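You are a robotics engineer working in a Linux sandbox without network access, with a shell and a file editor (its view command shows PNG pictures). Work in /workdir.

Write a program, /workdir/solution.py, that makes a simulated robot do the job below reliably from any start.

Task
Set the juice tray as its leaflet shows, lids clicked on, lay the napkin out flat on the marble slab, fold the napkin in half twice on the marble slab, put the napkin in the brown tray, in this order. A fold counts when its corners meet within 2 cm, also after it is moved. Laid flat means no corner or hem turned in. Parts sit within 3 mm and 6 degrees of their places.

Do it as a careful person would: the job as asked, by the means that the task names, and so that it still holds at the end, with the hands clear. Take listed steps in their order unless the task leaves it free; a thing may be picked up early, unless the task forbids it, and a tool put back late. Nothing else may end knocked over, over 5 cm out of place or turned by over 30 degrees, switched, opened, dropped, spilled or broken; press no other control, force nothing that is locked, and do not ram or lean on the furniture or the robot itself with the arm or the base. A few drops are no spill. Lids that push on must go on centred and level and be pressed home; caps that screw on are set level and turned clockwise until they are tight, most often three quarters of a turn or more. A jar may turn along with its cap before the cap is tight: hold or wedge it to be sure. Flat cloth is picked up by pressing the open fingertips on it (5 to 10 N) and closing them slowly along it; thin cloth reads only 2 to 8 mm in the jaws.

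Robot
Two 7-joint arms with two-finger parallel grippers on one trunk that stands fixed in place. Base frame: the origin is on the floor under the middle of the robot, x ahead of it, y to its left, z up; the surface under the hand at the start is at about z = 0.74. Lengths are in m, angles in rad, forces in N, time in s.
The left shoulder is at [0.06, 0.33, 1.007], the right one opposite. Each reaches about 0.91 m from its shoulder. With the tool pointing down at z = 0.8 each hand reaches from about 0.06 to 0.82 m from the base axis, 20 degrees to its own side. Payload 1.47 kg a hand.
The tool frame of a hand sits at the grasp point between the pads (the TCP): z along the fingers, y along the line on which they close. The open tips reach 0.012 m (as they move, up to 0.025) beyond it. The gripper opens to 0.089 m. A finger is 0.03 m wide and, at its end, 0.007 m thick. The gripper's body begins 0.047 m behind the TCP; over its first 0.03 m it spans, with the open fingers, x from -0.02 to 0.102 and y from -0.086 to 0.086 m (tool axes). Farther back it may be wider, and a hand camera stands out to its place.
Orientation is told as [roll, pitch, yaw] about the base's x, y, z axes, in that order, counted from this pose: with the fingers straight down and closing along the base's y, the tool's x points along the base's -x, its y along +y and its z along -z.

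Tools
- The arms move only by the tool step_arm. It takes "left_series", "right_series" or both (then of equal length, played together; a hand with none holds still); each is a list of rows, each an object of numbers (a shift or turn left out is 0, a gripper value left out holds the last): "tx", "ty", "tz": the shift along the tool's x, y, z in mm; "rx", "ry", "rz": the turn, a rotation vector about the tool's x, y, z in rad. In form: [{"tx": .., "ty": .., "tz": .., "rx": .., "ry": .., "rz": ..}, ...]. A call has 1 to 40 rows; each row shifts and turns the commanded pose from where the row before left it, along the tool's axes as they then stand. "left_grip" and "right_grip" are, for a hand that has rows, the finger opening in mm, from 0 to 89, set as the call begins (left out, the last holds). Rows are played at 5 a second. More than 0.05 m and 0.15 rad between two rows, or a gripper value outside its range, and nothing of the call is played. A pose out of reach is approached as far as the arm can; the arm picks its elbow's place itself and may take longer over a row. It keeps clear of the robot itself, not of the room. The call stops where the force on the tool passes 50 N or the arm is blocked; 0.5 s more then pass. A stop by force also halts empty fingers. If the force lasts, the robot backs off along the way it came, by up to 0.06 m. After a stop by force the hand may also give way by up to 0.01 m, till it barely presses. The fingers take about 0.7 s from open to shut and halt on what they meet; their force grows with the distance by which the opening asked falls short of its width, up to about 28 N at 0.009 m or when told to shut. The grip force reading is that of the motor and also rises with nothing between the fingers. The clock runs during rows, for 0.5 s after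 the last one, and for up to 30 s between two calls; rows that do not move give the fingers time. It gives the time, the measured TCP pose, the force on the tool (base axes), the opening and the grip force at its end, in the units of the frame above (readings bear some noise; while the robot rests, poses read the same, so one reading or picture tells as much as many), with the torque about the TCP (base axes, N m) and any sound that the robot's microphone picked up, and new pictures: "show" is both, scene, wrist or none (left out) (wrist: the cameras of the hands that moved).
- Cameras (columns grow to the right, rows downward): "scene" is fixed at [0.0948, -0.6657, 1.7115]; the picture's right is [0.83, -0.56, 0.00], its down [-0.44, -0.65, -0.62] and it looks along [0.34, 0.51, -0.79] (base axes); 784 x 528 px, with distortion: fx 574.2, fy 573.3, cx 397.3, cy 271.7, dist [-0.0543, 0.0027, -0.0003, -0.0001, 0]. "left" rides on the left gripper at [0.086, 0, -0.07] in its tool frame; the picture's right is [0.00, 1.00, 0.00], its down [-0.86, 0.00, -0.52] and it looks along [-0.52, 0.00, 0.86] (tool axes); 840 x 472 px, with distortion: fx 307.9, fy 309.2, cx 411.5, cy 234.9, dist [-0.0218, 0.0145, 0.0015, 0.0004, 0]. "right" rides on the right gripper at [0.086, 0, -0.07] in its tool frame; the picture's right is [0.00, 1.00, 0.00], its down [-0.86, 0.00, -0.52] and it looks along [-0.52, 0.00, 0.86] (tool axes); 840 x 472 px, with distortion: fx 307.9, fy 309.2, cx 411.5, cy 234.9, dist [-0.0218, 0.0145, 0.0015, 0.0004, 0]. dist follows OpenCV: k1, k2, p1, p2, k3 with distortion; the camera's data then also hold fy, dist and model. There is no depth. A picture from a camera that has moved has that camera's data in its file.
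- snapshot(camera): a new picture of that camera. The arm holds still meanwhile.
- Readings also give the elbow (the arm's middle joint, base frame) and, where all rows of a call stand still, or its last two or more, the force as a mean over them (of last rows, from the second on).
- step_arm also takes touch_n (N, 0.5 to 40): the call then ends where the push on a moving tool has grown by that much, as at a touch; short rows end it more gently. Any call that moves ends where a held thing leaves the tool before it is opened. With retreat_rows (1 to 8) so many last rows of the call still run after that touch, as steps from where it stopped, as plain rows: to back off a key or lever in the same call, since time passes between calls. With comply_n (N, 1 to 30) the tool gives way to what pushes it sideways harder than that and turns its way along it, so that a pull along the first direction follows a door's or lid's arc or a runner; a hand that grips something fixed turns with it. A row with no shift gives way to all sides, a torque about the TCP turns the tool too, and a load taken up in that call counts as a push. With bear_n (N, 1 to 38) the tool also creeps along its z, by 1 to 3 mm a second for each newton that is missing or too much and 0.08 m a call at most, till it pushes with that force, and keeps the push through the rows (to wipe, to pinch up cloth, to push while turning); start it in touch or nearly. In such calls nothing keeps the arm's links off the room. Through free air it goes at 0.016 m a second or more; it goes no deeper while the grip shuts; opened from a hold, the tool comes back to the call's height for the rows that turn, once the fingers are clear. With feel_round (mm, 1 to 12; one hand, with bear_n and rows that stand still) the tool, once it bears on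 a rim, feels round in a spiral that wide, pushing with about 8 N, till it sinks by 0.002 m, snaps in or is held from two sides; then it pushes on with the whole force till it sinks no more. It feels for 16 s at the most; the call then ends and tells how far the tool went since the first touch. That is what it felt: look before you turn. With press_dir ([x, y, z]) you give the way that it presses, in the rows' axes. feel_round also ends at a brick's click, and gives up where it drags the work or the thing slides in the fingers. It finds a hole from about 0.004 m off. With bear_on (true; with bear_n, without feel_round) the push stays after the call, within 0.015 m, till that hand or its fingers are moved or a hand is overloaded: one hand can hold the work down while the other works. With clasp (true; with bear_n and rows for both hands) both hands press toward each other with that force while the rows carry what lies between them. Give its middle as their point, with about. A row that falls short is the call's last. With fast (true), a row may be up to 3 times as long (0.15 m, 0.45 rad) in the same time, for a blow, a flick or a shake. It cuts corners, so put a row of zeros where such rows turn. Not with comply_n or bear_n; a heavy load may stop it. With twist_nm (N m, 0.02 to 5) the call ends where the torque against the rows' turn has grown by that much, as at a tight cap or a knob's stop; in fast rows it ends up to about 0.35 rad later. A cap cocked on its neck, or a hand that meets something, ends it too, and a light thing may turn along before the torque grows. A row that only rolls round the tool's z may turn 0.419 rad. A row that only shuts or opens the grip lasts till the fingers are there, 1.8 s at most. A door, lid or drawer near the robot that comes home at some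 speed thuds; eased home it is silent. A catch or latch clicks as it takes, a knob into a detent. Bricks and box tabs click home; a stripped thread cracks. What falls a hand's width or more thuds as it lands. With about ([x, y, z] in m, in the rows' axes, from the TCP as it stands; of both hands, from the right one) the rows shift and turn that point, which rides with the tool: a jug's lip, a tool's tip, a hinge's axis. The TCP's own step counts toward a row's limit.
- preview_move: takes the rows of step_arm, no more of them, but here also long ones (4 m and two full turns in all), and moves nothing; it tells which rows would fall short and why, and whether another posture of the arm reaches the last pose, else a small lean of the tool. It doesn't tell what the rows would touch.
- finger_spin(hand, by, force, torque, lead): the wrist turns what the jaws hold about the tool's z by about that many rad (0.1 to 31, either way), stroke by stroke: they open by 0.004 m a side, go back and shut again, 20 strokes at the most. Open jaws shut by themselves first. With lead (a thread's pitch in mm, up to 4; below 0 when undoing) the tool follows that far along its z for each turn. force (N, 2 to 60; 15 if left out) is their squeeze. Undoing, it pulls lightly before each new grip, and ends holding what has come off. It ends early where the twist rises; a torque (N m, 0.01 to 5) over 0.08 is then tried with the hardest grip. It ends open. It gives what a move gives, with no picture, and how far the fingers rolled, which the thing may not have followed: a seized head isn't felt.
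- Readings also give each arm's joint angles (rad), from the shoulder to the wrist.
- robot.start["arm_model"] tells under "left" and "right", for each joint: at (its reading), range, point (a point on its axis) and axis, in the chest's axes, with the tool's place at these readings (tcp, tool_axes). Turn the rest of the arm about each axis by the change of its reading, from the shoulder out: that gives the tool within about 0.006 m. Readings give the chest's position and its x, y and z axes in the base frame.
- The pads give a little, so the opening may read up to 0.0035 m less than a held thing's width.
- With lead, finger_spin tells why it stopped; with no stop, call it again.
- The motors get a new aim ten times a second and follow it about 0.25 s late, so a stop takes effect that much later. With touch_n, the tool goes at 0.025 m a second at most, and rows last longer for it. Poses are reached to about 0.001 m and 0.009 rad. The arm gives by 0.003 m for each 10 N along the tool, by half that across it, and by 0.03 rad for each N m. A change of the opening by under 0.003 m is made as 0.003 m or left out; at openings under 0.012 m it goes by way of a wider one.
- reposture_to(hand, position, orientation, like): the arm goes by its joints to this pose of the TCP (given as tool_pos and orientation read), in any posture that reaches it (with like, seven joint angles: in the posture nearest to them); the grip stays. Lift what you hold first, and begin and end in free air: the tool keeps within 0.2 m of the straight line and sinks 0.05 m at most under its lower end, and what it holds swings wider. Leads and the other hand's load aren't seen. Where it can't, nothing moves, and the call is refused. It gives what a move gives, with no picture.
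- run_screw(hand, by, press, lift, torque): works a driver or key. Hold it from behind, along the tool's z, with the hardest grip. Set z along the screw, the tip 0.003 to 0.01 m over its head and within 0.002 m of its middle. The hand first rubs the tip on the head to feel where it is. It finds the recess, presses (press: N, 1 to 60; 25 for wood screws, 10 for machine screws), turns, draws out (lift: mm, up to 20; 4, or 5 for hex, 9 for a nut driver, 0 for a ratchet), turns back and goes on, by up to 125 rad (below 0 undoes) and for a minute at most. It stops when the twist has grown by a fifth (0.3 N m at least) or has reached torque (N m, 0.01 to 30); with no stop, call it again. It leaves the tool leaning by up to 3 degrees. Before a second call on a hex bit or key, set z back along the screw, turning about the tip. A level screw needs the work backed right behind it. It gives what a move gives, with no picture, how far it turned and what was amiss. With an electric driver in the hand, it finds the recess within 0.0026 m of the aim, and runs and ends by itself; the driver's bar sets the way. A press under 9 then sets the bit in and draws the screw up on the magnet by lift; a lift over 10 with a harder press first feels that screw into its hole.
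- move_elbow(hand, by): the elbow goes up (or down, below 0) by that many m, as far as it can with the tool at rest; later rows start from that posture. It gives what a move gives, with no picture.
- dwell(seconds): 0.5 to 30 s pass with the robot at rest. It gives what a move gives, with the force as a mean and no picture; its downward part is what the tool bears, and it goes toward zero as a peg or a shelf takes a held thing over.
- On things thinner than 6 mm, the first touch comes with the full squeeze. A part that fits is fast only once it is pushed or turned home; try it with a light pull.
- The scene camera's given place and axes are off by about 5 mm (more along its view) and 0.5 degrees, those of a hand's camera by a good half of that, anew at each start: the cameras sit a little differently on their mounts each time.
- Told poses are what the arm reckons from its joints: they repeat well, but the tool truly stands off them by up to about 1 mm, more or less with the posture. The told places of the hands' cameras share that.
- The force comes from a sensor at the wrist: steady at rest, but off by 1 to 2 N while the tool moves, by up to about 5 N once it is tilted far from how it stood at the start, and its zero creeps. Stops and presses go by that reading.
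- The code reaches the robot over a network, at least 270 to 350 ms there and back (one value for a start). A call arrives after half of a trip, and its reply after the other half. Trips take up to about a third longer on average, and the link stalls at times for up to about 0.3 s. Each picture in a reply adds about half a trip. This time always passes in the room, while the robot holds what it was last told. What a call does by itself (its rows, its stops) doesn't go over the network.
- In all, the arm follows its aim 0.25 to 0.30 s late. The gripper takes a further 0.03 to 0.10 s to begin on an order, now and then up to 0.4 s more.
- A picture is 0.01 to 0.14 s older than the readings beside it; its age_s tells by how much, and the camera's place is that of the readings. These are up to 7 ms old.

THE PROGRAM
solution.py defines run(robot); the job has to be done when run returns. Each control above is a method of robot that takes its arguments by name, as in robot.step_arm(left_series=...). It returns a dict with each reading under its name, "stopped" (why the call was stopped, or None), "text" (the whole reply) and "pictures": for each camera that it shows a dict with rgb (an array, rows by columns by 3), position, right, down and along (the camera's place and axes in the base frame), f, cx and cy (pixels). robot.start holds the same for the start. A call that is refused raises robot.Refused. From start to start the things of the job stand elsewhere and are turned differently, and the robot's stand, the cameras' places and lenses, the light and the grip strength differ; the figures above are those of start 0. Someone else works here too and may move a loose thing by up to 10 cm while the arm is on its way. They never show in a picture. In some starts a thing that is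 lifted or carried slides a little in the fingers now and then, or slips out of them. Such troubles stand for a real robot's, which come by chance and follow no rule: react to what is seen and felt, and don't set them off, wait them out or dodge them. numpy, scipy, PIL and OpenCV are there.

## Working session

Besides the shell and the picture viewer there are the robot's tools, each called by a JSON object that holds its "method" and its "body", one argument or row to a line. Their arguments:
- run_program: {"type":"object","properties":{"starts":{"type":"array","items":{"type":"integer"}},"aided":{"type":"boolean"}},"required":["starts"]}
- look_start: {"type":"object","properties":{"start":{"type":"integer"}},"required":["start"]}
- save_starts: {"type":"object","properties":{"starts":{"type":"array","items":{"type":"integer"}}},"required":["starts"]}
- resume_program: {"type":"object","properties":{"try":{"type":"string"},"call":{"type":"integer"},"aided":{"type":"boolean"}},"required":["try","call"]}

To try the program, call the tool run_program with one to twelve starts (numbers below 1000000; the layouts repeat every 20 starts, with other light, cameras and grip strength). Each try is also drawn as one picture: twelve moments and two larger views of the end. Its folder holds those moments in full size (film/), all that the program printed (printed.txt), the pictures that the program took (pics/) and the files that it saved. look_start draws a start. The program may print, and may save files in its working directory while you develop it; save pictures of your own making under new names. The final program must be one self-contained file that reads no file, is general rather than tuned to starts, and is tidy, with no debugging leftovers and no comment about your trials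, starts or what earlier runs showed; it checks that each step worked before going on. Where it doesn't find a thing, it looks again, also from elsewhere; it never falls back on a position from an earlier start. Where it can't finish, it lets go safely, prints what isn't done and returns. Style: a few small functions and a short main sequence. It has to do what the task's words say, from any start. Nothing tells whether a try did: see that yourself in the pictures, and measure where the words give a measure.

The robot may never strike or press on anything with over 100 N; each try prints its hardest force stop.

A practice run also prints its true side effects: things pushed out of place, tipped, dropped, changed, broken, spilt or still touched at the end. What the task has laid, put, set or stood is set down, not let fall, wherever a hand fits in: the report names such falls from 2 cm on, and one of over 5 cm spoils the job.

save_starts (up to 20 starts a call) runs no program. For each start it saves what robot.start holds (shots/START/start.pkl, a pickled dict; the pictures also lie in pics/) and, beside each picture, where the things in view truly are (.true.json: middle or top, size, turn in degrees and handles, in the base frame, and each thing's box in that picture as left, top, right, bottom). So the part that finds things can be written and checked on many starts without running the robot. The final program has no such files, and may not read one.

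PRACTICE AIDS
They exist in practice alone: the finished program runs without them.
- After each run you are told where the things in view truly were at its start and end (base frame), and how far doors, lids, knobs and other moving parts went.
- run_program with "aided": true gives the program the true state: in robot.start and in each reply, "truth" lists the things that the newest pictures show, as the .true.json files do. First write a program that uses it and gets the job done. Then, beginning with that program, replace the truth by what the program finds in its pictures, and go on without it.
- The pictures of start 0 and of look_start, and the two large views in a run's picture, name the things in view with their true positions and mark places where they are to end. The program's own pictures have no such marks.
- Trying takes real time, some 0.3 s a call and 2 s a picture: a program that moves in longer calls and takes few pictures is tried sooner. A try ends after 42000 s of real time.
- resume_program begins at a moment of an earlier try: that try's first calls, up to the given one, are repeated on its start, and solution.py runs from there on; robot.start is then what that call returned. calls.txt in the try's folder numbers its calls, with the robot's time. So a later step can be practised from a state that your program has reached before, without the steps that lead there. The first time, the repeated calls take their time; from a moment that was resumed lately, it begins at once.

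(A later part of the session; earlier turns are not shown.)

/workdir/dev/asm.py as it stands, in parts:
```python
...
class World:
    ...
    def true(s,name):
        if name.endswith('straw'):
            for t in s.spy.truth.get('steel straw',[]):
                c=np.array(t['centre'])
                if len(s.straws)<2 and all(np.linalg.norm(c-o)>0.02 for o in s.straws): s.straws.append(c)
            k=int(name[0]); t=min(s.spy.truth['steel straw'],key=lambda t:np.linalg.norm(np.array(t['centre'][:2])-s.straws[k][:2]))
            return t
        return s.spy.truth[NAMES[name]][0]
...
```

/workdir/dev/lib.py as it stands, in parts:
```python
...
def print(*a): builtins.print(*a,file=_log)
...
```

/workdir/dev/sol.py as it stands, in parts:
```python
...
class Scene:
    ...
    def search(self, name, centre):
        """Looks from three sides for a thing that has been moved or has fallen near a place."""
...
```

{"method": "run_program", "body": {
  "starts": [125,100,101,102,103,107,110,111,114,115],
  "aided": true
}}

```text
start 125: the program ran to its end; ended at 667 s after 337 calls; force stops 0; side effects: none; picture: runs/077_start125/film.png
truly, at the start (base frame, m): white spice shaker middle [0.465, -0.314, 0.767], turned 37.0 degrees; green juice cup middle [0.388, 0.086, 0.783], turned -8.0 degrees; steel straw middle [0.527, -0.324, 0.82], turned -87.0 degrees; orange juice cup middle [0.345, -0.016, 0.782], turned 60.0 degrees; steel straw middle [0.571, -0.321, 0.82], turned -87.0 degrees; green cup lid middle [0.356, -0.298, 0.754], turned 89.0 degrees; orange cup lid middle [0.373, -0.116, 0.754], turned -103.0 degrees; napkin middle [0.665, 0.306, 0.759], its own corners [[0.735, 0.372, 0.741], [0.776, 0.311, 0.741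], [0.656, 0.164, 0.776], [0.558, 0.367, 0.741]], 39% lying open; marble slab top [0.465, 0.275, 0.74], turned -90.0 degrees; brown tray top [0.545, -0.035, 0.746], turned -90.0 degrees; brown tray middle [0.545, -0.09, 0.751], turned -90.0 degrees; steel straw holder middle [0.549, -0.322, 0.762], turned -87.0 degrees; black pulp beaker middle [0.355, -0.372, 0.767], turned -90.0 degrees; green pusher middle [0.52, -0.41, 0.781], turned -90.0 degrees; green froth sieve middle [0.44, -0.405, 0.752], turned -90.0 degrees; clear shot beaker middle [0.355, -0.457, 0.767], turned -90.0 degrees
truly, at the end (base frame, m): white spice shaker middle [0.545, -0.192, 0.773], turned -90.0 degrees; green juice cup middle [0.61, -0.191, 0.788], turned -48.0 degrees; steel straw middle [0.609, -0.191, 0.822], turned 156.0 degrees; orange juice cup middle [0.479, -0.193, 0.788], turned 33.0 degrees; steel straw middle [0.479, -0.194, 0.823], turned -77.0 degrees; green cup lid middle [0.61, -0.191, 0.839], turned 176.0 degrees; orange cup lid middle [0.479, -0.193, 0.839], turned 169.0 degrees; napkin middle [0.665, 0.306, 0.759], its own corners [[0.735, 0.372, 0.741], [0.776, 0.311, 0.741], [0.656, 0.164, 0.776], [0.558, 0.367, 0.741]], 39% lying open; marble slab top [0.465, 0.275, 0.74], turned -90.0 degrees; brown tray top [0.545, -0.035, 0.746], turned -90.0 degrees; brown tray middle [0.545, -0.09, 0.751], turned -90.0 degrees; steel straw holder middle [0.55, -0.323, 0.762], turned -87.0 degrees; black pulp beaker middle [0.355, -0.372, 0.767], turned -90.0 degrees; green pusher middle [0.52, -0.41, 0.781], turned -90.0 degrees; green froth sieve middle [0.44, -0.405, 0.752], turned -90.0 degrees; leaflet middle [0.838, -0.108, 0.873], turned -89.0 degrees
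The shaker slipped out of the fingers.
The first straw slipped out of the fingers.

start 100: the program ran to its end; ended at 772 s after 366 calls; force stops 0; side effects: none; picture: runs/077_start100/film.png
truly, at the start (base frame, m): white spice shaker middle [0.586, -0.488, 0.767], turned -118.0 degrees; green juice cup middle [0.37, -0.088, 0.782], turned 124.0 degrees; steel straw middle [0.481, -0.467, 0.82], turned -89.0 degrees; orange juice cup middle [0.328, -0.184, 0.782], turned -84.0 degrees; steel straw middle [0.525, -0.466, 0.82], turned -89.0 degrees; green cup lid middle [0.36, -0.432, 0.754], turned -97.0 degrees; orange cup lid middle [0.386, -0.344, 0.754], turned 5.0 degrees; napkin middle [0.685, 0.177, 0.759], its own corners [[0.785, 0.207, 0.744], [0.773, 0.114, 0.741], [0.644, 0.035, 0.741], [0.612, 0.262, 0.741]], 40% lying open; marble slab top [0.465, 0.125, 0.74], turned -90.0 degrees; brown tray top [0.545, -0.185, 0.746], turned -90.0 degrees; clear shot beaker middle [0.355, -0.607, 0.767], turned -90.0 degrees; clear juicing bowl middle [0.38, -0.75, 0.767], turned -90.0 degrees; black pulp beaker middle [0.355, -0.522, 0.767], turned -90.0 degrees; orange shaft seal middle [0.455, -0.635, 0.746], turned -90.0 degrees; green froth sieve middle [0.44, -0.555, 0.752], turned -90.0 degrees; white wiper cage middle [0.37, -0.905, 0.771], turned -70.0 degrees
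truly, at the end (base frame, m): white spice shaker middle [0.545, -0.341, 0.773], turned -126.0 degrees; green juice cup middle [0.61, -0.342, 0.788], turned 85.0 degrees; steel straw middle [0.479, -0.341, 0.822], turned -75.0 degrees; green cup lid middle [0.61, -0.342, 0.839], turned 2.0 degrees; orange cup lid middle [0.478, -0.342, 0.839], turned 158.0 degrees; napkin middle [0.685, 0.177, 0.759], its own corners [[0.785, 0.207, 0.744], [0.773, 0.114, 0.741], [0.644, 0.035, 0.741], [0.612, 0.262, 0.741]], 40% lying open; marble slab top [0.465, 0.125, 0.74], turned -90.0 degrees; brown tray top [0.545, -0.185, 0.746], turned -90.0 degrees; brown tray middle [0.545, -0.24, 0.751], turned -90.0 degrees; steel straw holder middle [0.506, -0.465, 0.762], turned -89.0 degrees; leaflet middle [0.806, -0.286, 0.873], turned -89.0 degrees; black pulp beaker middle [0.355, -0.522, 0.767], turned -90.0 degrees; green pusher middle [0.52, -0.56, 0.781], turned -90.0 degrees; green froth sieve middle [0.431, -0.57, 0.752], turned -92.0 degrees
The orange cup slipped out of the fingers.
The first straw slipped out of the fingers.

start 101: the program ran to its end; ended at 662 s after 333 calls; force stops 0; side effects: none; picture: runs/077_start101/film.png
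truly, at the start (base frame, m): white spice shaker middle [0.394, -0.28, 0.767], turned 161.0 degrees; green juice cup middle [0.38, 0.045, 0.782], turned -125.0 degrees; steel straw middle [0.456, -0.309, 0.82], turned -117.0 degrees; orange juice cup middle [0.398, -0.06, 0.782], turned -89.0 degrees; steel straw middle [0.496, -0.329, 0.82], turned -117.0 degrees; green cup lid middle [0.326, -0.241, 0.754], turned 178.0 degrees; orange cup lid middle [0.342, -0.15, 0.754], turned 62.0 degrees; napkin middle [0.705, 0.302, 0.756], its own corners [[0.777, 0.391, 0.746], [0.805, 0.328, 0.747], [0.748, 0.169, 0.741], [0.601, 0.333, 0.741]], 36% lying open; marble slab top [0.465, 0.275, 0.74], turned -90.0 degrees; brown tray top [0.545, -0.035, 0.746], turned -90.0 degrees; black pulp beaker middle [0.355, -0.372, 0.767], turned -90.0 degrees; brown tray middle [0.545, -0.09, 0.751], turned -90.0 degrees; steel straw holder middle [0.476, -0.319, 0.762], turned -117.0 degrees; green froth sieve middle [0.44, -0.405, 0.752], turned -90.0 degrees; green pusher middle [0.52, -0.41, 0.781], turned -90.0 degrees; clear shot beaker middle [0.355, -0.457, 0.767], turned -90.0 degrees
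truly, at the end (base frame, m): white spice shaker middle [0.543, -0.19, 0.773], turned -74.0 degrees; green juice cup middle [0.608, -0.192, 0.788], turned -160.0 degrees; steel straw middle [0.607, -0.192, 0.823], turned -105.0 degrees; orange juice cup middle [0.479, -0.191, 0.788], turned -139.0 degrees; steel straw middle [0.479, -0.191, 0.822], turned -108.0 degrees; green cup lid middle [0.608, -0.192, 0.839], turned 160.0 degrees; orange cup lid middle [0.479, -0.191, 0.839], turned -114.0 degrees; napkin middle [0.705, 0.302, 0.756], its own corners [[0.777, 0.391, 0.746], [0.805, 0.328, 0.747], [0.748, 0.169, 0.741], [0.601, 0.333, 0.741]], 36% lying open; marble slab top [0.465, 0.275, 0.74], turned -90.0 degrees; brown tray top [0.544, -0.034, 0.746], turned -90.0 degrees; brown tray middle [0.544, -0.089, 0.751], turned -90.0 degrees; steel straw holder middle [0.476, -0.319, 0.762], turned -117.0 degrees; black pulp beaker middle [0.355, -0.372, 0.767], turned -90.0 degrees; green pusher middle [0.52, -0.41, 0.781], turned -90.0 degrees; leaflet middle [0.819, -0.091, 0.873], turned -81.0 degrees; green froth sieve middle [0.44, -0.405, 0.752], turned -90.0 degrees
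The shaker slipped out of the fingers.
The shaker slipped out of the fingers.
The orange lid slipped out of the fingers.

start 102: the program ran to its end; ended at 436 s after 186 calls; force stops 0; side effects: none; picture: runs/077_start102/film.png
truly, at the start (base frame, m): white spice shaker middle [0.531, -0.29, 0.767], turned -88.0 degrees; green juice cup middle [0.402, -0.131, 0.782], turned -83.0 degrees; steel straw middle [0.618, -0.294, 0.82], turned -103.0 degrees; orange juice cup middle [0.4, 0.089, 0.783], turned -121.0 degrees; steel straw middle [0.661, -0.303, 0.82], turned -103.0 degrees; green cup lid middle [0.428, -0.217, 0.754], turned -95.0 degrees; orange cup lid middle [0.401, -0.297, 0.754], turned 176.0 degrees; napkin middle [0.708, 0.332, 0.756], its own corners [[0.807, 0.376, 0.754], [0.805, 0.294, 0.744], [0.66, 0.182, 0.764], [0.615, 0.416, 0.741]], 44% lying open; marble slab top [0.515, 0.275, 0.74], turned -90.0 degrees; brown tray top [0.595, -0.035, 0.746], turned -90.0 degrees; clear juicing bowl middle [0.43, -0.6, 0.767], turned -90.0 degrees; white wiper cage middle [0.42, -0.755, 0.771], turned -70.0 degrees; clear shot beaker middle [0.405, -0.457, 0.767], turned -90.0 degrees; orange shaft seal middle [0.505, -0.485, 0.746], turned -90.0 degrees; black pulp beaker middle [0.405, -0.372, 0.767], turned -90.0 degrees; red juicer base middle [0.615, -0.635, 0.805], turned -90.0 degrees
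truly, at the end (base frame, m): white spice shaker middle [0.594, -0.192, 0.773], turned -168.0 degrees; green juice cup middle [0.402, -0.131, 0.782], turned -83.0 degrees; steel straw middle [0.618, -0.294, 0.82], turned -103.0 degrees; orange juice cup middle [0.225, 0.047, 0.071], turned -70.0 degrees; steel straw middle [0.661, -0.303, 0.82], turned -103.0 degrees; green cup lid middle [0.428, -0.217, 0.754], turned -95.0 degrees; orange cup lid middle [0.401, -0.297, 0.754], turned 176.0 degrees; napkin middle [0.708, 0.332, 0.756], its own corners [[0.807, 0.376, 0.754], [0.805, 0.294, 0.744], [0.66, 0.182, 0.764], [0.615, 0.416, 0.741]], 44% lying open; marble slab top [0.515, 0.275, 0.74], turned -90.0 degrees; brown tray top [0.595, -0.035, 0.746], turned -90.0 degrees; brown tray middle [0.595, -0.09, 0.751], turned -90.0 degrees; steel straw holder middle [0.64, -0.299, 0.762], turned -103.0 degrees; black pulp beaker middle [0.405, -0.372, 0.767], turned -90.0 degrees; leaflet middle [0.862, -0.088, 0.873], turned -89.0 degrees; green pusher middle [0.57, -0.41, 0.781], turned -90.0 degrees; green froth sieve middle [0.49, -0.405, 0.752], turned -90.0 degrees
The orange cup slipped out of the fingers.

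start 103: the program ran to its end; ended at 1164 s after 454 calls; force stops 0; side effects: none; picture: runs/077_start103/film.png
truly, at the start (base frame, m): white spice shaker middle [0.444, -0.357, 0.767], turned -85.0 degrees; green juice cup middle [0.329, 0.044, 0.783], turned 0.0 degrees; steel straw middle [0.551, -0.393, 0.82], turned -77.0 degrees; orange juice cup middle [0.312, -0.068, 0.782], turned 84.0 degrees; steel straw middle [0.594, -0.383, 0.82], turned -77.0 degrees; green cup lid middle [0.319, -0.308, 0.754], turned 128.0 degrees; orange cup lid middle [0.317, -0.189, 0.754], turned -129.0 degrees; napkin middle [0.658, 0.247, 0.754], its own corners [[0.72, 0.298, 0.768], [0.772, 0.245, 0.742], [0.665, 0.106, 0.776], [0.551, 0.286, 0.749]], 39% lying open; marble slab top [0.415, 0.225, 0.74], turned -90.0 degrees; brown tray top [0.495, -0.085, 0.746], turned -90.0 degrees; brown tray middle [0.495, -0.14, 0.751], turned -90.0 degrees; green pusher middle [0.47, -0.46, 0.781], turned -90.0 degrees; steel straw holder middle [0.573, -0.388, 0.762], turned -77.0 degrees; black pulp beaker middle [0.305, -0.422, 0.767], turned -90.0 degrees; green froth sieve middle [0.39, -0.455, 0.752], turned -90.0 degrees; leaflet middle [0.754, -0.033, 0.873], turned -89.0 degrees
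truly, at the end (base frame, m): white spice shaker middle [0.343, 0.217, 0.756], turned -113.0 degrees; green juice cup middle [0.561, -0.241, 0.788], turned -44.0 degrees; steel straw middle [0.551, -0.393, 0.82], turned -77.0 degrees; orange juice cup middle [0.43, -0.242, 0.788], turned 58.0 degrees; steel straw middle [0.594, -0.383, 0.82], turned -77.0 degrees; green cup lid middle [0.477, -0.154, 0.76], turned 44.0 degrees; orange cup lid middle [0.43, -0.242, 0.839], turned 18.0 degrees; napkin middle [0.658, 0.247, 0.754], its own corners [[0.72, 0.298, 0.768], [0.772, 0.245, 0.742], [0.665, 0.106, 0.776], [0.551, 0.286, 0.749]], 39% lying open; marble slab top [0.415, 0.225, 0.74], turned -90.0 degrees; brown tray top [0.495, -0.085, 0.746], turned -90.0 degrees; brown tray middle [0.495, -0.14, 0.751], turned -90.0 degrees; black pulp beaker middle [0.305, -0.422, 0.767], turned -90.0 degrees; steel straw holder middle [0.573, -0.388, 0.762], turned -77.0 degrees; green pusher middle [0.47, -0.46, 0.781], turned -90.0 degrees; leaflet middle [0.754, -0.033, 0.873], turned -89.0 degrees; green froth sieve middle [0.389, -0.459, 0.752], turned -88.0 degrees
The shaker slipped out of the fingers.
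The orange lid slipped out of the fingers.
The green lid slipped out of the fingers.

start 107: the program ran to its end; ended at 653 s after 350 calls; force stops 0; side effects: none; picture: runs/077_start107/film.png
truly, at the start (base frame, m): white spice shaker middle [0.487, -0.423, 0.767], turned 169.0 degrees; green juice cup middle [0.209, -0.042, 0.782], turned 42.0 degrees; steel straw middle [0.387, -0.398, 0.82], turned -82.0 degrees; orange juice cup middle [0.252, -0.136, 0.782], turned -69.0 degrees; steel straw middle [0.431, -0.392, 0.82], turned -82.0 degrees; green cup lid middle [0.287, -0.329, 0.754], turned -74.0 degrees; orange cup lid middle [0.235, -0.245, 0.754], turned -88.0 degrees; napkin middle [0.519, 0.201, 0.755], its own corners [[0.593, 0.254, 0.757], [0.625, 0.206, 0.741], [0.556, 0.066, 0.747], [0.391, 0.229, 0.741]], 41% lying open; marble slab top [0.365, 0.175, 0.74], turned -90.0 degrees; brown tray top [0.445, -0.135, 0.746], turned -90.0 degrees; steel straw holder middle [0.409, -0.395, 0.762], turned -82.0 degrees; green pusher middle [0.42, -0.51, 0.781], turned -90.0 degrees; red feed hopper middle [0.515, -0.525, 0.76], turned -90.0 degrees; green froth sieve middle [0.34, -0.505, 0.752], turned -90.0 degrees; brown tray middle [0.445, -0.19, 0.751], turned -90.0 degrees; black pulp beaker middle [0.255, -0.472, 0.767], turned -90.0 degrees
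truly, at the end (base frame, m): white spice shaker middle [0.443, -0.292, 0.773], turned -114.0 degrees; green juice cup middle [0.508, -0.293, 0.788], turned 9.0 degrees; steel straw middle [0.509, -0.293, 0.822], turned -12.0 degrees; orange juice cup middle [0.375, -0.292, 0.788], turned -62.0 degrees; steel straw middle [0.374, -0.292, 0.823], turned -88.0 degrees; green cup lid middle [0.508, -0.293, 0.839], turned -74.0 degrees; orange cup lid middle [0.375, -0.292, 0.839], turned -110.0 degrees; napkin middle [0.519, 0.201, 0.755], its own corners [[0.593, 0.254, 0.757], [0.625, 0.206, 0.741], [0.556, 0.066, 0.747], [0.391, 0.229, 0.741]], 41% lying open; marble slab top [0.365, 0.175, 0.74], turned -90.0 degrees; brown tray top [0.444, -0.135, 0.746], turned -90.0 degrees; brown tray middle [0.443, -0.19, 0.751], turned -90.0 degrees; steel straw holder middle [0.409, -0.395, 0.762], turned -82.0 degrees; leaflet middle [0.707, -0.221, 0.873], turned -83.0 degrees; black pulp beaker middle [0.255, -0.472, 0.767], turned -90.0 degrees; green pusher middle [0.42, -0.51, 0.781], turned -90.0 degrees; green froth sieve middle [0.34, -0.505, 0.752], turned -90.0 degrees
The green cup slipped out of the fingers.
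The second straw slipped out of the fingers.

start 110: the program ran to its end; ended at 662 s after 330 calls; force stops 0; side effects: none; picture: runs/077_start110/film.png
truly, at the start (base frame, m): white spice shaker middle [0.614, -0.407, 0.767], turned -146.0 degrees; green juice cup middle [0.427, -0.007, 0.783], turned -180.0 degrees; steel straw middle [0.504, -0.43, 0.82], turned -72.0 degrees; orange juice cup middle [0.336, -0.054, 0.782], turned 54.0 degrees; steel straw middle [0.546, -0.416, 0.82], turned -72.0 degrees; green cup lid middle [0.423, -0.333, 0.754], turned -64.0 degrees; orange cup lid middle [0.404, -0.236, 0.754], turned -113.0 degrees; napkin middle [0.723, 0.229, 0.756], its own corners [[0.825, 0.267, 0.741], [0.819, 0.181, 0.742], [0.633, 0.101, 0.769], [0.68, 0.334, 0.741]], 40% lying open; marble slab top [0.515, 0.175, 0.74], turned -90.0 degrees; brown tray top [0.595, -0.135, 0.746], turned -90.0 degrees; brown tray middle [0.595, -0.19, 0.751], turned -90.0 degrees; black pulp beaker middle [0.405, -0.472, 0.767], turned -90.0 degrees; steel straw holder middle [0.525, -0.423, 0.762], turned -72.0 degrees; green froth sieve middle [0.49, -0.505, 0.752], turned -90.0 degrees
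truly, at the end (base frame, m): white spice shaker middle [0.591, -0.294, 0.773], turned 165.0 degrees; green juice cup middle [0.656, -0.293, 0.788], turned 139.0 degrees; steel straw middle [0.655, -0.293, 0.823], turned -62.0 degrees; orange juice cup middle [0.524, -0.293, 0.788], turned 116.0 degrees; steel straw middle [0.524, -0.293, 0.822], turned 32.0 degrees; green cup lid middle [0.656, -0.293, 0.839], turned 147.0 degrees; orange cup lid middle [0.524, -0.293, 0.839], turned 145.0 degrees; napkin middle [0.723, 0.229, 0.756], its own corners [[0.825, 0.267, 0.741], [0.819, 0.181, 0.742], [0.633, 0.101, 0.769], [0.68, 0.334, 0.741]], 40% lying open; marble slab top [0.515, 0.175, 0.74], turned -90.0 degrees; brown tray top [0.594, -0.136, 0.746], turned -91.0 degrees; brown tray middle [0.593, -0.191, 0.751], turned -91.0 degrees; steel straw holder middle [0.525, -0.423, 0.762], turned -72.0 degrees; black pulp beaker middle [0.405, -0.472, 0.767], turned -90.0 degrees; green pusher middle [0.57, -0.51, 0.781], turned -90.0 degrees; green froth sieve middle [0.49, -0.505, 0.752], turned -90.0 degrees; leaflet middle [0.859, -0.087, 0.873], turned -94.0 degrees
The orange cup slipped out of the fingers.
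The green lid slipped out of the fingers.

start 111: the program ran to its end; ended at 659 s after 292 calls; force stops 0; side effects: jt lid orange on the floor; picture: runs/077_start111/film.png
truly, at the start (base frame, m): white spice shaker middle [0.728, -0.39, 0.767], turned -52.0 degrees; green juice cup middle [0.361, -0.05, 0.782], turned -85.0 degrees; steel straw middle [0.497, -0.417, 0.82], turned -94.0 degrees; orange juice cup middle [0.378, -0.154, 0.782], turned 97.0 degrees; steel straw middle [0.541, -0.419, 0.82], turned -94.0 degrees; green cup lid middle [0.378, -0.333, 0.754], turned 15.0 degrees; orange cup lid middle [0.353, -0.236, 0.754], turned 167.0 degrees; napkin middle [0.641, 0.227, 0.759], its own corners [[0.735, 0.262, 0.742], [0.711, 0.163, 0.741], [0.564, 0.111, 0.784], [0.581, 0.319, 0.741]], 38% lying open; marble slab top [0.465, 0.175, 0.74], turned -90.0 degrees; brown tray top [0.545, -0.135, 0.746], turned -90.0 degrees; brown tray middle [0.545, -0.19, 0.751], turned -90.0 degrees; black pulp beaker middle [0.355, -0.472, 0.767], turned -90.0 degrees; steel straw holder middle [0.519, -0.418, 0.762], turned -94.0 degrees; green froth sieve middle [0.44, -0.505, 0.752], turned -90.0 degrees; green pusher middle [0.52, -0.51, 0.781], turned -90.0 degrees; clear shot beaker middle [0.355, -0.557, 0.767], turned -90.0 degrees
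truly, at the end (base frame, m): white spice shaker middle [0.545, -0.292, 0.773], turned 156.0 degrees; green juice cup middle [0.61, -0.292, 0.788], turned -127.0 degrees; steel straw middle [0.497, -0.417, 0.82], turned -94.0 degrees; orange juice cup middle [0.478, -0.291, 0.788], turned 35.0 degrees; steel straw middle [0.541, -0.419, 0.82], turned -94.0 degrees; green cup lid middle [0.378, -0.333, 0.754], turned 16.0 degrees; napkin middle [0.641, 0.227, 0.759], its own corners [[0.735, 0.262, 0.742], [0.711, 0.163, 0.741], [0.564, 0.111, 0.784], [0.581, 0.319, 0.741]], 38% lying open; marble slab top [0.465, 0.175, 0.74], turned -90.0 degrees; brown tray top [0.545, -0.135, 0.746], turned -90.0 degrees; brown tray middle [0.545, -0.19, 0.751], turned -90.0 degrees; steel straw holder middle [0.519, -0.418, 0.762], turned -94.0 degrees; black pulp beaker middle [0.355, -0.472, 0.767], turned -90.0 degrees; green pusher middle [0.52, -0.51, 0.781], turned -90.0 degrees; green froth sieve middle [0.44, -0.505, 0.752], turned -90.0 degrees
The green cup slipped out of the fingers.
The orange lid slipped out of the fingers.

start 114: the program ran to its end; ended at 749 s after 341 calls; force stops 0; side effects: none; picture: runs/077_start114/film.png
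truly, at the start (base frame, m): white spice shaker middle [0.311, -0.286, 0.767], turned 95.0 degrees; green juice cup middle [0.276, 0.044, 0.782], turned 133.0 degrees; steel straw middle [0.489, -0.339, 0.82], turned -71.0 degrees; orange juice cup middle [0.262, -0.05, 0.782], turned -130.0 degrees; steel straw middle [0.53, -0.325, 0.82], turned -71.0 degrees; green cup lid middle [0.217, -0.261, 0.754], turned -123.0 degrees; orange cup lid middle [0.267, -0.149, 0.754], turned -83.0 degrees; napkin middle [0.585, 0.291, 0.755], its own corners [[0.648, 0.351, 0.779], [0.697, 0.286, 0.741], [0.615, 0.173, 0.766], [0.47, 0.331, 0.741]], 41% lying open; marble slab top [0.365, 0.275, 0.74], turned -90.0 degrees; brown tray top [0.445, -0.035, 0.746], turned -90.0 degrees; brown tray middle [0.445, -0.09, 0.751], turned -90.0 degrees; steel straw holder middle [0.51, -0.332, 0.762], turned -71.0 degrees; leaflet middle [0.723, -0.054, 0.873], turned -81.0 degrees; green pusher middle [0.42, -0.41, 0.781], turned -90.0 degrees; green froth sieve middle [0.34, -0.405, 0.752], turned -90.0 degrees; red feed hopper middle [0.515, -0.425, 0.76], turned -90.0 degrees
truly, at the end (base frame, m): white spice shaker middle [0.359, 0.26, 0.756], turned -143.0 degrees; green juice cup middle [0.508, -0.192, 0.788], turned 90.0 degrees; steel straw middle [0.507, -0.192, 0.822], turned -60.0 degrees; orange juice cup middle [0.377, -0.191, 0.788], turned -160.0 degrees; steel straw middle [0.377, -0.192, 0.822], turned -26.0 degrees; green cup lid middle [0.508, -0.192, 0.839], turned -163.0 degrees; orange cup lid middle [0.377, -0.191, 0.839], turned 161.0 degrees; napkin middle [0.585, 0.291, 0.755], its own corners [[0.648, 0.351, 0.779], [0.697, 0.286, 0.741], [0.615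, 0.173, 0.766], [0.47, 0.331, 0.741]], 41% lying open; marble slab top [0.365, 0.275, 0.74], turned -90.0 degrees; brown tray top [0.444, -0.035, 0.746], turned -90.0 degrees; brown tray middle [0.444, -0.09, 0.751], turned -90.0 degrees; steel straw holder middle [0.51, -0.332, 0.762], turned -71.0 degrees; black pulp beaker middle [0.255, -0.372, 0.767], turned -90.0 degrees; green pusher middle [0.42, -0.41, 0.781], turned -90.0 degrees; leaflet middle [0.723, -0.054, 0.873], turned -81.0 degrees; green froth sieve middle [0.34, -0.405, 0.752], turned -90.0 degrees
The first straw slipped out of the fingers.

start 115: the program ran to its end; ended at 1006 s after 468 calls; force stops 0; side effects: none; picture: runs/077_start115/film.png
truly, at the start (base frame, m): white spice shaker middle [0.505, -0.441, 0.767], turned 113.0 degrees; green juice cup middle [0.383, -0.034, 0.782], turned -99.0 degrees; steel straw middle [0.601, -0.429, 0.82], turned -82.0 degrees; orange juice cup middle [0.399, -0.115, 0.782], turned 3.0 degrees; steel straw middle [0.645, -0.423, 0.82], turned -82.0 degrees; green cup lid middle [0.423, -0.346, 0.754], turned -79.0 degrees; orange cup lid middle [0.414, -0.206, 0.754], turned 169.0 degrees; napkin middle [0.783, 0.226, 0.756], its own corners [[0.875, 0.277, 0.749], [0.891, 0.218, 0.754], [0.746, 0.089, 0.783], [0.693, 0.288, 0.741]], 38% lying open; marble slab top [0.515, 0.175, 0.74], turned -90.0 degrees; brown tray top [0.595, -0.135, 0.746], turned -90.0 degrees; black pulp beaker middle [0.405, -0.472, 0.767], turned -90.0 degrees; brown tray middle [0.595, -0.19, 0.751], turned -90.0 degrees; green froth sieve middle [0.49, -0.505, 0.752], turned -90.0 degrees; green pusher middle [0.57, -0.51, 0.781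], turned -90.0 degrees; steel straw holder middle [0.623, -0.426, 0.762], turned -82.0 degrees; clear shot beaker middle [0.405, -0.557, 0.767], turned -90.0 degrees
truly, at the end (base frame, m): white spice shaker middle [0.595, -0.292, 0.773], turned -171.0 degrees; green juice cup middle [0.661, -0.293, 0.788], turned -137.0 degrees; steel straw middle [0.528, -0.291, 0.822], turned 36.0 degrees; orange juice cup middle [0.528, -0.291, 0.788], turned -100.0 degrees; steel straw middle [0.502, 0.239, 0.745], turned 6.0 degrees; green cup lid middle [0.661, -0.293, 0.839], turned -137.0 degrees; orange cup lid middle [0.528, -0.291, 0.839], turned 86.0 degrees; napkin middle [0.783, 0.226, 0.756], its own corners [[0.875, 0.277, 0.749], [0.891, 0.218, 0.754], [0.746, 0.089, 0.783], [0.693, 0.288, 0.741]], 38% lying open; marble slab top [0.515, 0.175, 0.74], turned -90.0 degrees; brown tray top [0.595, -0.135, 0.746], turned -90.0 degrees; brown tray middle [0.595, -0.19, 0.751], turned -90.0 degrees; steel straw holder middle [0.623, -0.426, 0.762], turned -82.0 degrees; black pulp beaker middle [0.405, -0.472, 0.767], turned -90.0 degrees; green pusher middle [0.57, -0.51, 0.781], turned -90.0 degrees; green froth sieve middle [0.49, -0.505, 0.752], turned -90.0 degrees; leaflet middle [0.881, -0.091, 0.873], turned -92.0 degrees
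The green lid slipped out of the fingers.
The second straw slipped out of the fingers.
```

```bash
cd /workdir && for s in 100 102 103 111 114 115; do echo == $s; grep -h "NOTE\|FAULT\|SLIPPED\|level\|stopped\|out of reach\|SET.*False" runs/077_start$s/log.txt | sed 's/NOTE //; s/  */ /g; s/\] \[[0-9]*,-[0-9]*,[0-9]*\] \[.*/]/' | cut -c1-110 | head -42 | tr '\n' '|'; echo; done
```

```text
== 100
 FAULT fall (0.44, 0.63, -1.6)| SLIPPED orange cup [395,-253,922]| SET orange cup False None true[286,-202,765] t88|any 0.61 [286,-203,766] tilt 88 true[286,-202,765] t88|fallen grip [-1,0,2] w 52 lean 0| level 889|[98] t=216 move_elbow by=0.3 |r [456,117,825] F[0.4, 0.2, -0.8] w51.7 g27 {'right hand out of reach, approache|[100] t=219 move_elbow by=0.3 |r [459,112,840] F[0.2, -0.1, -0.4] w51.7 g27 {'right hand out of reach, approac|[102] t=222 move_elbow by=0.3 |r [462,106,849] F[0.0, 0.0, -0.5] w51.7 g28 {'right hand out of reach, approach|[104] t=224 move_elbow by=0.3 |r [465,99,850] F[0.2, 0.2, -0.2] w51.7 g28 {'right hand out of reach, approache|[106] t=227 move_elbow by=0.3 |r [467,94,841] F[0.3, 0.0, -0.1] w51.7 g27 {'right hand out of reach, approache|put swing 1.4 [0,0,-11] [ 0.3 -0.1 0.6]|any 0.52 [412,77,783] tilt 0 true[412,78,783] t0| FAULT drop 0.52| SLIPPED first straw [480,-403,1048]| SET first straw False None true[525,-466,820] t0|any 0.62 [452,-475,745] tilt 90 true[452,-475,744] t90|fallen grip [0,0,6] w 0 lean 0|lost|any 0.64 [452,-475,744] tilt 90 true[452,-475,744] t90|fallen grip [0,1,1] w 8 lean 0| level 943|[288] t=577 move_elbow by=0.3 |r [415,108,809] F[0.3, -0.4, -0.6] w7.5 g28 {'right hand out of reach, approach|[290] t=580 move_elbow by=0.3 |r [415,108,808] F[0.2, -0.5, -0.7] w7.5 g28 {'right hand out of reach, approach|put swing 0.0 [1,2,-7] [ 1.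 -0.1 0.3]|fallen grip [0,0,1] w 0 lean 0.0|lost|any 0.6 [463,126,745] tilt 90 true[463,122,745] t90|fallen grip [0,1,5] w 0 lean 0|lost|any 0.64 [465,139,744] tilt 90 true[465,136,744] t90|fallen grip [0,0,0] w 8 lean 0| level 821|[323] t=691 move_elbow by=0.3 |r [451,131,806] F[0.3, -0.3, 0.0] w7.5 g28 {'right hand out of reach, approache|[325] t=694 move_elbow by=0.3 |r [455,121,843] F[-0.1, -0.4, -0.1] w7.5 g28 {'right hand out of reach, approac|[327] t=698 move_elbow by=0.3 |r [461,110,869] F[0.2, -0.2, -0.2] w7.5 g28 {'right hand out of reach, approach|[329] t=700 move_elbow by=0.3 |r [466,97,882] F[-0.1, -0.1, -0.1] w7.5 g28 {'right hand out of reach, approach|[331] t=704 move_elbow by=0.3 |r [471,86,880] F[0.3, -0.2, 0.4] w7.5 g28 {'right hand out of reach, approached|put swing 1.57 [0,0,-11] [0.1 0.1 0.6]|
== 102
 FAULT fall (0.18, 0.37, 1.6)| SLIPPED orange cup [423,40,922]| SET orange cup False None true[225,47,71] t88|any 0.14 [522,-99,767] tilt 40 true[225,47,71] t88|any 0.42 [400,-310,787] tilt 156 true[225,47,71] t88|any 0.31 [658,-201,785] tilt 162 true[225,47,71] t88|EXC orange cup pick / base, yaw = scene.locate(name, lambda place: scene.best_yaw(name, place)) / ~~~~~~~~~~~~|
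== 103
 FAULT fall (0.36, 0.71, 1.6)| SLIPPED shaker [463,-316,918]| SET shaker False None true[439,-240,768] t111|any 0.84 [439,-241,768] tilt 110 true[439,-240,768] t111|fallen grip [1,-1,5] w 30 lean 0| level 884|[75] t=193 move_elbow by=0.3 |r [404,203,817] F[-0.1, 0.0, -0.8] w29.7 g28 {'right hand out of reach, approach|[77] t=196 move_elbow by=0.3 |r [409,204,811] F[-0.3, 0.4, -0.9] w29.7 g28 {'right hand out of reach, approach|put swing -0.34 [-1,0,-11] [-0.3 0.1 0. ]|[81] t=206 |r [409,202,954] F[-0.4, 0.3, -0.5] w53.5 g0 {'right hand out of reach, approached as far as the ar|fallen grip [-2,0,2] w 0 lean 0.5|lost|any 0.31 [277,364,761] tilt 47 true[343,217,756] t90|any 0.23 [205,-226,754] tilt 75 true[343,217,756] t90|any 0.36 [595,-379,758] tilt 155 true[343,217,756] t90|EXC shaker , in pick / base, yaw = scene.locate(name, lambda place: scene.best_yaw(name, place)) / ~~~~~~~~~~~|[231] t=592 |r [429,-242,892] F[0.1, 0.1, 0.0] w0.0 g21 stopped in row 16 (right hand): the held thing left th| SLIPPED orange lid [429,-242,892]| SET orange lid False [-2.4,1.3] true[424,-240,844] t16|any 0.85 [424,-240,843] tilt 16 true[424,-240,844] t16|fallen grip [-1,1,0] w 22 lean 0| level 892|[255] t=648 move_elbow by=0.3 |r [411,207,822] F[0.2, 0.2, -0.2] w22.1 g28 {'right hand out of reach, approach|[257] t=651 move_elbow by=0.3 |r [411,207,821] F[0.2, 0.3, -0.2] w22.1 g28 {'right hand out of reach, approach|put swing -0.0 [0,0,-13] [0.2 0.1 0.5]| FAULT fall (0.39, 0.43, -1.6)| SLIPPED green lid [413,-282,974]| SET green lid False None true[385,-466,765] t180|any 0.16 [558,-240,837] tilt 3 true[385,-466,765] t180|any 0.08 [277,-408,753] tilt 95 true[385,-466,765] t180|any 0.07 [313,-423,801] tilt 147 true[385,-466,765] t180|any 0.13 [310,-424,804] tilt 140 true[385,-439,973] t180|any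 0.14 [543,-241,843] tilt 138 true[524,-280,974] t180|any 0.2 [560,-242,839] tilt 14 true[567,-200,974] t180|EXC green lid n pick / base, yaw = scene.locate(name, lambda place: scene.best_yaw(name, place)) / ~~~~~~~~~~~|
== 111
any 0.8 [694,-353,769] tilt 1 true[694,-352,767] t0| FAULT fall (0.08, 0.47, -1.6)| SLIPPED green cup [380,-69,960]| SET green cup False None true[372,5,765] t87|any 0.78 [371,5,766] tilt 90 true[372,5,765] t87|fallen grip [1,0,1] w 51 lean 0| level 836|[134] t=267 move_elbow by=0.3 |r [459,167,821] F[-0.1, -0.1, -0.5] w51.1 g23 {'right hand out of reach, approa|[136] t=270 move_elbow by=0.3 |r [462,162,837] F[-0.1, 0.2, -0.4] w51.1 g23 {'right hand out of reach, approac|[138] t=273 move_elbow by=0.3 |r [465,157,846] F[0.0, 0.0, -0.2] w51.1 g23 {'right hand out of reach, approach|[140] t=276 move_elbow by=0.3 |r [467,151,848] F[0.2, 0.1, 0.0] w51.1 g22 {'right hand out of reach, approache|[142] t=280 move_elbow by=0.3 |r [469,146,841] F[0.2, 0.2, 0.2] w51.1 g23 {'right hand out of reach, approache|put swing 1.4 [0,0,-14] [0.2 0.2 0.9]| FAULT fall (0.52, 0.74, -1.6)| SLIPPED orange lid [418,-265,952]| SET orange lid False None true[14,-1283,18] t142|any 0.17 [481,-285,848] tilt 35 true[14,-1283,18] t142|any 0.18 [453,-74,757] tilt 117 true[14,-1283,18] t142|any 0.19 [626,-201,767] tilt 125 true[14,-1283,18] t142|EXC orange lid pick / base, yaw = scene.locate(name, lambda place: scene.best_yaw(name, place)) / ~~~~~~~~~~~~|
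== 114
any 0.76 [321,-335,762] tilt 179 true[322,-335,767] t0|fallen grip [0,0,-2] w 29 lean 0| level 830|[61] t=159 move_elbow by=0.3 |r [364,254,810] F[-0.3, 0.3, -0.5] w29.4 g28 {'right hand out of reach, approach|[63] t=162 move_elbow by=0.3 |r [364,252,812] F[-0.1, -0.1, -0.3] w29.4 g28 {'right hand out of reach, approac|[64] t=163 touch_n=8 |r [363,251,803] F[0.0, 0.3, -0.6] w29.4 g28 {'right hand out of reach, approached as far|put swing -0.35 [-2,-4,-13] [ 0. 0.1 -0.3]|[67] t=171 |r [362,250,818] F[-0.1, 0.0, 0.0] w53.8 g0 {'right hand out of reach, approached as far as the arm|fallen grip [1,0,1] w 29 lean 0.5| level 831|[74] t=195 move_elbow by=0.3 |r [360,258,817] F[-0.1, 0.2, -0.4] w29.4 g27 {'right hand out of reach, approach|[76] t=198 move_elbow by=0.3 |r [362,255,812] F[0.0, 0.1, -0.4] w29.4 g28 {'right hand out of reach, approache|[78] t=202 move_elbow by=0.3 |r [364,253,804] F[-0.2, 0.2, -0.4] w29.4 g28 {'right hand out of reach, approach|put swing 0.74 [0,0,-8] [ 0.1 0.5 -0.1]|any 0.38 [502,341,754] tilt 39 true[359,260,756] t90|any 0.34 [212,257,754] tilt 143 true[359,260,756] t90|any 0.34 [521,116,757] tilt 175 true[359,260,756] t90|EXC shaker , in pick / base, yaw = scene.locate(name, lambda place: scene.best_yaw(name, place)) / ~~~~~~~~~~~| FAULT drop 0.48| SLIPPED first straw [455,-260,1046]| SET first straw False None true[457,-261,813] t0|any 0.27 [614,-193,790] tilt 85 true[457,-261,813] t0|
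== 115
 FAULT fall (0.4, 0.62, -1.6)| SLIPPED green lid [518,-326,974]| SET green lid False None true[524,-410,754] t0|any 0.97 [523,-410,753] tilt 1 true[524,-410,754] t0| FAULT drop 0.82| SLIPPED second straw [658,-317,1047]| SET second straw False None true[528,-291,822] t0|any 0.39 [626,-431,753] tilt 90 true[627,-432,752] t90|any 0.39 [699,-153,746] tilt 4 true[528,-291,822] t0|any 0.54 [627,-433,753] tilt 90 true[627,-432,752] t90|fallen grip [0,0,2] w 7 lean 0| level 943|[289] t=577 move_elbow by=0.3 |r [464,158,809] F[-0.3, -0.1, -0.1] w7.1 g24 {'right hand out of reach, approac|[291] t=579 move_elbow by=0.3 |r [464,158,809] F[-0.5, -0.1, 0.0] w7.1 g24 {'right hand out of reach, approach|put swing -0.01 [1,2,-8] [0. 0.1 4.6]|fallen grip [0,0,2] w 0 lean 0.0|lost|[300] t=606 |r [539,152,992] F[-0.2, -0.1, 0.7] w20.0 g0 {'right hand out of reach, approached as far as the a|any 0.61 [513,157,745] tilt 91 true[512,154,744] t90|fallen grip [1,2,4] w 0 lean 0|lost|any 0.64 [514,170,746] tilt 90 true[514,167,744] t90|fallen grip [0,0,-1] w 8 lean 0| level 821|[324] t=678 move_elbow by=0.3 |r [501,179,805] F[0.0, -0.1, 0.3] w7.6 g24 {'right hand out of reach, approache|[326] t=681 move_elbow by=0.3 |r [505,170,841] F[0.0, -0.5, 0.6] w7.6 g24 {'right hand out of reach, approache|[328] t=684 move_elbow by=0.3 |r [511,158,868] F[0.1, -1.3, 0.8] w7.6 g24 {'right hand out of reach, approache|[330] t=687 move_elbow by=0.3 |r [515,146,882] F[-0.3, -1.4, 0.6] w7.6 g24 {'right hand out of reach, approach|[332] t=690 move_elbow by=0.3 |r [520,134,879] F[0.1, -2.7, 1.2] w7.6 g24 {'right hand out of reach, approache|put swing 1.57 [0,0,-12] [-0.1 -2.7 1.3]|any 0.53 [555,90,745] tilt 91 true[553,87,745] t90|fallen grip [0,0,0] w 8 lean 0| level 823|[354] t=753 move_elbow by=0.3 |r [501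,179,808] F[-0.3, -0.5, 0.7] w7.6 g24 {'right hand out of reach, approach|[356] t=756 move_elbow by=0.3 |r [506,169,843] F[-0.1, -0.9, 0.3] w7.6 g24 {'right hand out of reach, approach|[358] t=759 move_elbow by=0.3 |r [511,157,870] F[-0.2, -1.7, 0.8] w7.6 g24 {'right hand out of reach, approach|[360] t=762 move_elbow by=0.3 |r [517,145,883] F[-0.3, -2.3, 0.7] w7.6 g24 {'right hand out of reach, approach|[362] t=765 move_elbow by=0.3 |r [521,134,880] F[0.0, -2.8, 0.5] w7.6 g24 {'right hand out of reach, approache|put swing 1.56 [0,0,-13] [-0.2 -3. 1.8]|any 0.5 [507,238,746] tilt 91 true[502,239,745] t90|any 0.3 [316,-330,811] tilt 171 true[528,-291,822] t0|any 0.24 [320,-293,794] tilt 4 true[528,-291,822] t0|
```

```bash
cd /workdir && grep -H "NOTE any" runs/0[67]*/log.txt | python -c "
import sys,re,numpy as np
for l in sys.stdin:
    m=re.search(r'runs/(\S+?)/.*any (\S+) (\S+) tilt (\d+) true(\S+) t(\d+)',l)
    if not m: continue
    e,t=np.array(eval(m[3])),np.array(eval(m[5]))
    if np.linalg.norm((e-t)[:2])<15 and (int(m[6])<8 or int(m[6])>172 or int(m[4])>170): print(m[1],m[2],m[3],m[4],m[5],m[6],end=' ; ')
"; echo; cat dev/n1.py | head -20; cat dev/tb2.py | head -30; sed -n '1,110p' src/b_see.py
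```

```text
061_start87 0.51 [378,85,782] 1 [377,85,783] 0 ; 061_start87 0.9 [285,-277,754] 1 [287,-277,754] 0 ; 061_start89 0.86 [394,-165,753] 177 [393,-165,754] 180 ; 061_start89 0.95 [494,173,753] 2 [493,173,754] 0 ; 061_start91 0.86 [486,115,753] 1 [486,115,754] 0 ; 066_start92 0.74 [337,-134,753] 2 [337,-135,754] 0 ; 066_start97 0.68 [424,-89,787] 0 [424,-88,788] 0 ; 068_start118 0.89 [365,-296,756] 2 [366,-297,754] 0 ; 068_start118 0.91 [367,-327,755] 0 [369,-326,754] 0 ; 068_start119 0.77 [571,-342,769] 1 [571,-342,767] 0 ; 068_start123 0.66 [472,-326,769] 1 [472,-325,767] 0 ; 068_start123 0.94 [341,-326,754] 1 [341,-326,754] 0 ; 068_start123 0.28 [550,-395,819] 178 [551,-393,820] 0 ; 077_start100 0.52 [412,77,783] 0 [412,78,783] 0 ; 077_start101 0.73 [415,-271,753] 2 [415,-271,754] 0 ; 077_start107 0.5 [284,-111,776] 3 [282,-108,782] 0 ; 077_start110 0.91 [527,123,753] 1 [528,121,754] 0 ; 077_start111 0.8 [694,-353,769] 1 [694,-352,767] 0 ; 077_start114 0.76 [321,-335,762] 179 [322,-335,767] 0 ; 077_start115 0.97 [523,-410,753] 1 [524,-410,754] 0 ; 
import sys,glob,pickle,json,os
import sol
from sol import *
from mont import mont
def loadpic(fn):
    p=pickle.load(open(fn,'rb')); p['rgb']=cv2.imdecode(p['rgb'],1)[...,::-1].copy(); return p
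_View=sol.View
def View(p,fix=None):
    told=np.array([p['right'],p['down'],p['along']]).T
    return _View(p,(np.array(p['position']),told),np.zeros(6) if fix is None else np.array(fix))
def tru(i):
    th={}
    for c in ['scene','left','right']:
        for t in json.load(open(f'/workdir/shots/{i}/pics/000_{c}.true.json'))['things']: th[t['name']]=t
    return th
def marble(run,h='l'): return [View(loadpic(f),np.zeros(6)) for f in sorted(glob.glob(f'/workdir/runs/{run}/*_{h}_marble.pkl'))]
RUNS={int(d.split('start')[1])%20:os.path.basename(d) for d in sorted(glob.glob('/workdir/runs/03[89]*')+glob.glob('/workdir/runs/040*'))}
if __name__=='__main__':
    ims=[];ls=[]
    for k,run in sorted(RUNS.items()):
from tb import *
ims=[];ls=[]
for label,name,vs,c,th in cases():
    if not re.search('058_[23] shaker|74 shaker|73 second|82 first|058_2 orange',label): continue
    kind=LOOSE[name][0]; t=th[sol._N[name]][-1 if 'second' in name else 0]; m=np.array(t['centre']); tl=np.radians(t['tilt'])
    A=np.array([at(np.sin(tl)*towards(h),np.cos(tl)) for h in np.arange(0,6.283,0.02)]); O=combinations((2,0.001),(2,0.001),(1,0.001))
    M=(m+O[:,None]+0*A).reshape(-1,3); AA=np.tile(A,(len(O),1)); e,cc=likeness(vs,name,M,AA,True); b=(e+cc).argmax(); m,a=M[b],AA[b]
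    base=m-a*kind.height/2; o=''
    for v in vs:
        col=np.log(v.colours(v.posed(BODY[kind][0],base[None],a)[:,:,0])[0][0]); o+=str(np.round(np.median(col[:,[0,2]]-col[:,1:2],0),2))
        ims.append(draw(v,UNDER if kind is LID and (v.origin-m)@a<0 else kind.edges,base,a,60)); ls.append(label[2:])
    print(label,e[b].round(2),cc[b].round(2),o)
mont(ims,'m1.png',6,1.0,labels=ls)
# ---------------------------------------------------------------- seeing

class View:
    """A hand camera's picture, with the tool's pose and the camera's mount on it (place, rotation vector)."""

    def __init__(self, picture, pose, mount):
        self.picture, self.pose, self.rgb = picture, pose, picture["rgb"]
        self.origin, self.axes = pose[0] + pose[1] @ mount[:3], pose[1] @ turned(mount[3:])
        self.lens = np.array([[picture["f"], 0, picture["cx"]], [0, picture["fy"], picture["cy"]], [0, 0, 1]])
        self.dist = np.array(picture["dist"], float)

    def pixels(self, points):
        x, y, depth = np.moveaxis((points - self.origin) @ self.axes, -1, 0).astype(np.float32)
        x, y = x / np.maximum(depth, 1e-3), y / np.maximum(depth, 1e-3)
        k1, k2, p1, p2, k3 = self.dist.tolist()
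        (fx, _, cx), (_, fy, cy) = self.lens[:2].tolist()
        r2 = np.minimum(x * x + y * y, 4)
        gain = 1 + r2 * (k1 + r2 * (k2 + r2 * k3)) + 2 * p1 * y + 2 * p2 * x
        return np.stack([(x * gain + p2 * r2) * fx + cx, (y * gain + p1 * r2) * fy + cy], -1)

    def shows(self, pixels, rows=1.0):
        height, width = self.rgb.shape[:2]
        return ((pixels > 2) & (pixels < (width - 3, rows * height - 3))).all(-1)

    def on_table(self, pixels):
        flat = cv2.undistortPoints(np.array(pixels, float).reshape(-1, 1, 2), self.lens, self.dist)[:, 0]
        rays = np.c_[flat, np.ones(len(flat))] @ self.axes.T
        return self.origin[:2] + rays[:, :2] * ((TABLE - self.origin[2]) / rays[:, 2:])

    def colours(self, points):
        """The colours at a table of points, and which of them lie in the picture above the fingers."""
        pixels = self.pixels(points)
        return cv2.remap(self.rgb, pixels, None, cv2.INTER_LINEAR) + 1.0, self.shows(pixels, 0.6)

    @cached_property
    def edges(self):
        """For each pixel, how clear an edge lies there, as a vector at twice the angle of its normal."""
        smooth = cv2.GaussianBlur(np.log(self.rgb.astype(np.float32) + 25), (0, 0), 0.8)
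        gx, gy = (cv2.Sobel(smooth, -1, *order, scale=0.125) for order in ((1, 0), (0, 1)))
        energy = (gx * gx + gy * gy).sum(-1)
        doubled = np.dstack([(gx * gx - gy * gy).sum(-1), 2 * (gx * gy).sum(-1)])
        return doubled / (0.6 * energy + 1.2 * cv2.GaussianBlur(energy, (0, 0), 3) + 4e-4)[..., None]

    def posed(self, shape, bases, axis):
        """A shape's strokes at each of the bases; a round thing turns its front to the camera."""
        side = unit(np.cross(axis, self.origin - bases))
        frames = np.stack(np.broadcast_arrays(np.cross(side, axis), side, axis), -2)
        return (shape.reshape(-1, 3) @ frames + bases[:, None]).reshape(len(bases), -1, 2, 3)

    def match(self, shape, bases, axis=UP):
        """For each base, how well the picture's edges follow the shape, and how much of it is in view."""
        ends = self.pixels(self.posed(shape, bases, axis))
        middle, run = (ends[:, :, 0] + ends[:, :, 1]) / 2, ends[:, :, 1] - ends[:, :, 0]
        edge, x, y = cv2.remap(self.edges, middle, None, cv2.INTER_LINEAR), run[..., 0], run[..., 1]
        along = (edge[..., 0] * (y * y - x * x) - edge[..., 1] * 2 * x * y) / (x * x + y * y + 1e-6)
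        return along.mean(1), self.shows(middle).mean(1)


def line(start, end, count):
    """Short strokes, as pairs of points, spread from start to end."""
    knots = np.linspace(start, end, count + 1)
    return np.stack([0.6 * knots[:-1] + 0.4 * knots[1:], 0.4 * knots[:-1] + 0.6 * knots[1:]], 1)


def wound(strokes):
    """Strokes in m from strokes given as radius (mm), height (mm) and angle from the front."""
    radius, height, angle = np.moveaxis(strokes, -1, 0)
    return np.stack([radius * np.cos(angle), radius * np.sin(angle), height], -1) / 1000


def circle(radius, height, count, span=np.pi):
    return wound(line((radius, height, -span), (radius, height, span), count))


def arc(radius, height, count):
    return circle(radius, height, count, 1.25)


def flanks(low, high, count):
    return np.concatenate([wound(line((*low, angle), (*high, angle), count)) for angle in (-1.45, 1.45)])


def scan(views, shape, points):
    """The points of a lattice where a shape fits the views best, each with its score, the best first."""
    total = seen = 0
    for view in views:
        fit, shown = np.array([view.match(shape, row) for row in points]).swapaxes(0, 1)
        total, seen = total + ndimage.maximum_filter(fit, 3), seen + shown
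    total = ndimage.gaussian_filter(total / np.maximum(seen, min(len(views), 2)), 0.6)
    peaks = total == ndimage.maximum_filter(total, 15)
    return sorted(zip(total[peaks], points[peaks]), key=lambda peak: -peak[0])[:8]


def refine(views, shape, base, reach, axis=UP):
    """The best fit of a shape within reach of base, and its score."""
    for half, step in ((reach, 0.0007), (0.001, 0.0002)):
        points = lattice(base - half, base + half, step, base[2]).reshape(-1, 3)
        fit, seen = np.sum([view.match(shape, points, axis) for view in views], 0)
        scores = fit / np.maximum(seen, 1)
        base = points[scores.argmax()]
    return base, scores.max()


def veins(view, points):
    """The marble's pattern seen from straight above, and where it is seen."""
    top, seen = view.colours(points)
    steep = apart(points, view.origin) < 1.15 * (view.origin[2] - TABLE)
    pale = (top.min(-1) > 0.72 * top.max(-1)) & (top.mean(-1) > 50) & seen & steep
    grey = np.log(top.mean(-1))
    pattern = cv2.GaussianBlur(grey, (0, 0), 1.3) - cv2.GaussianBlur(grey, (0, 0), 6)
```

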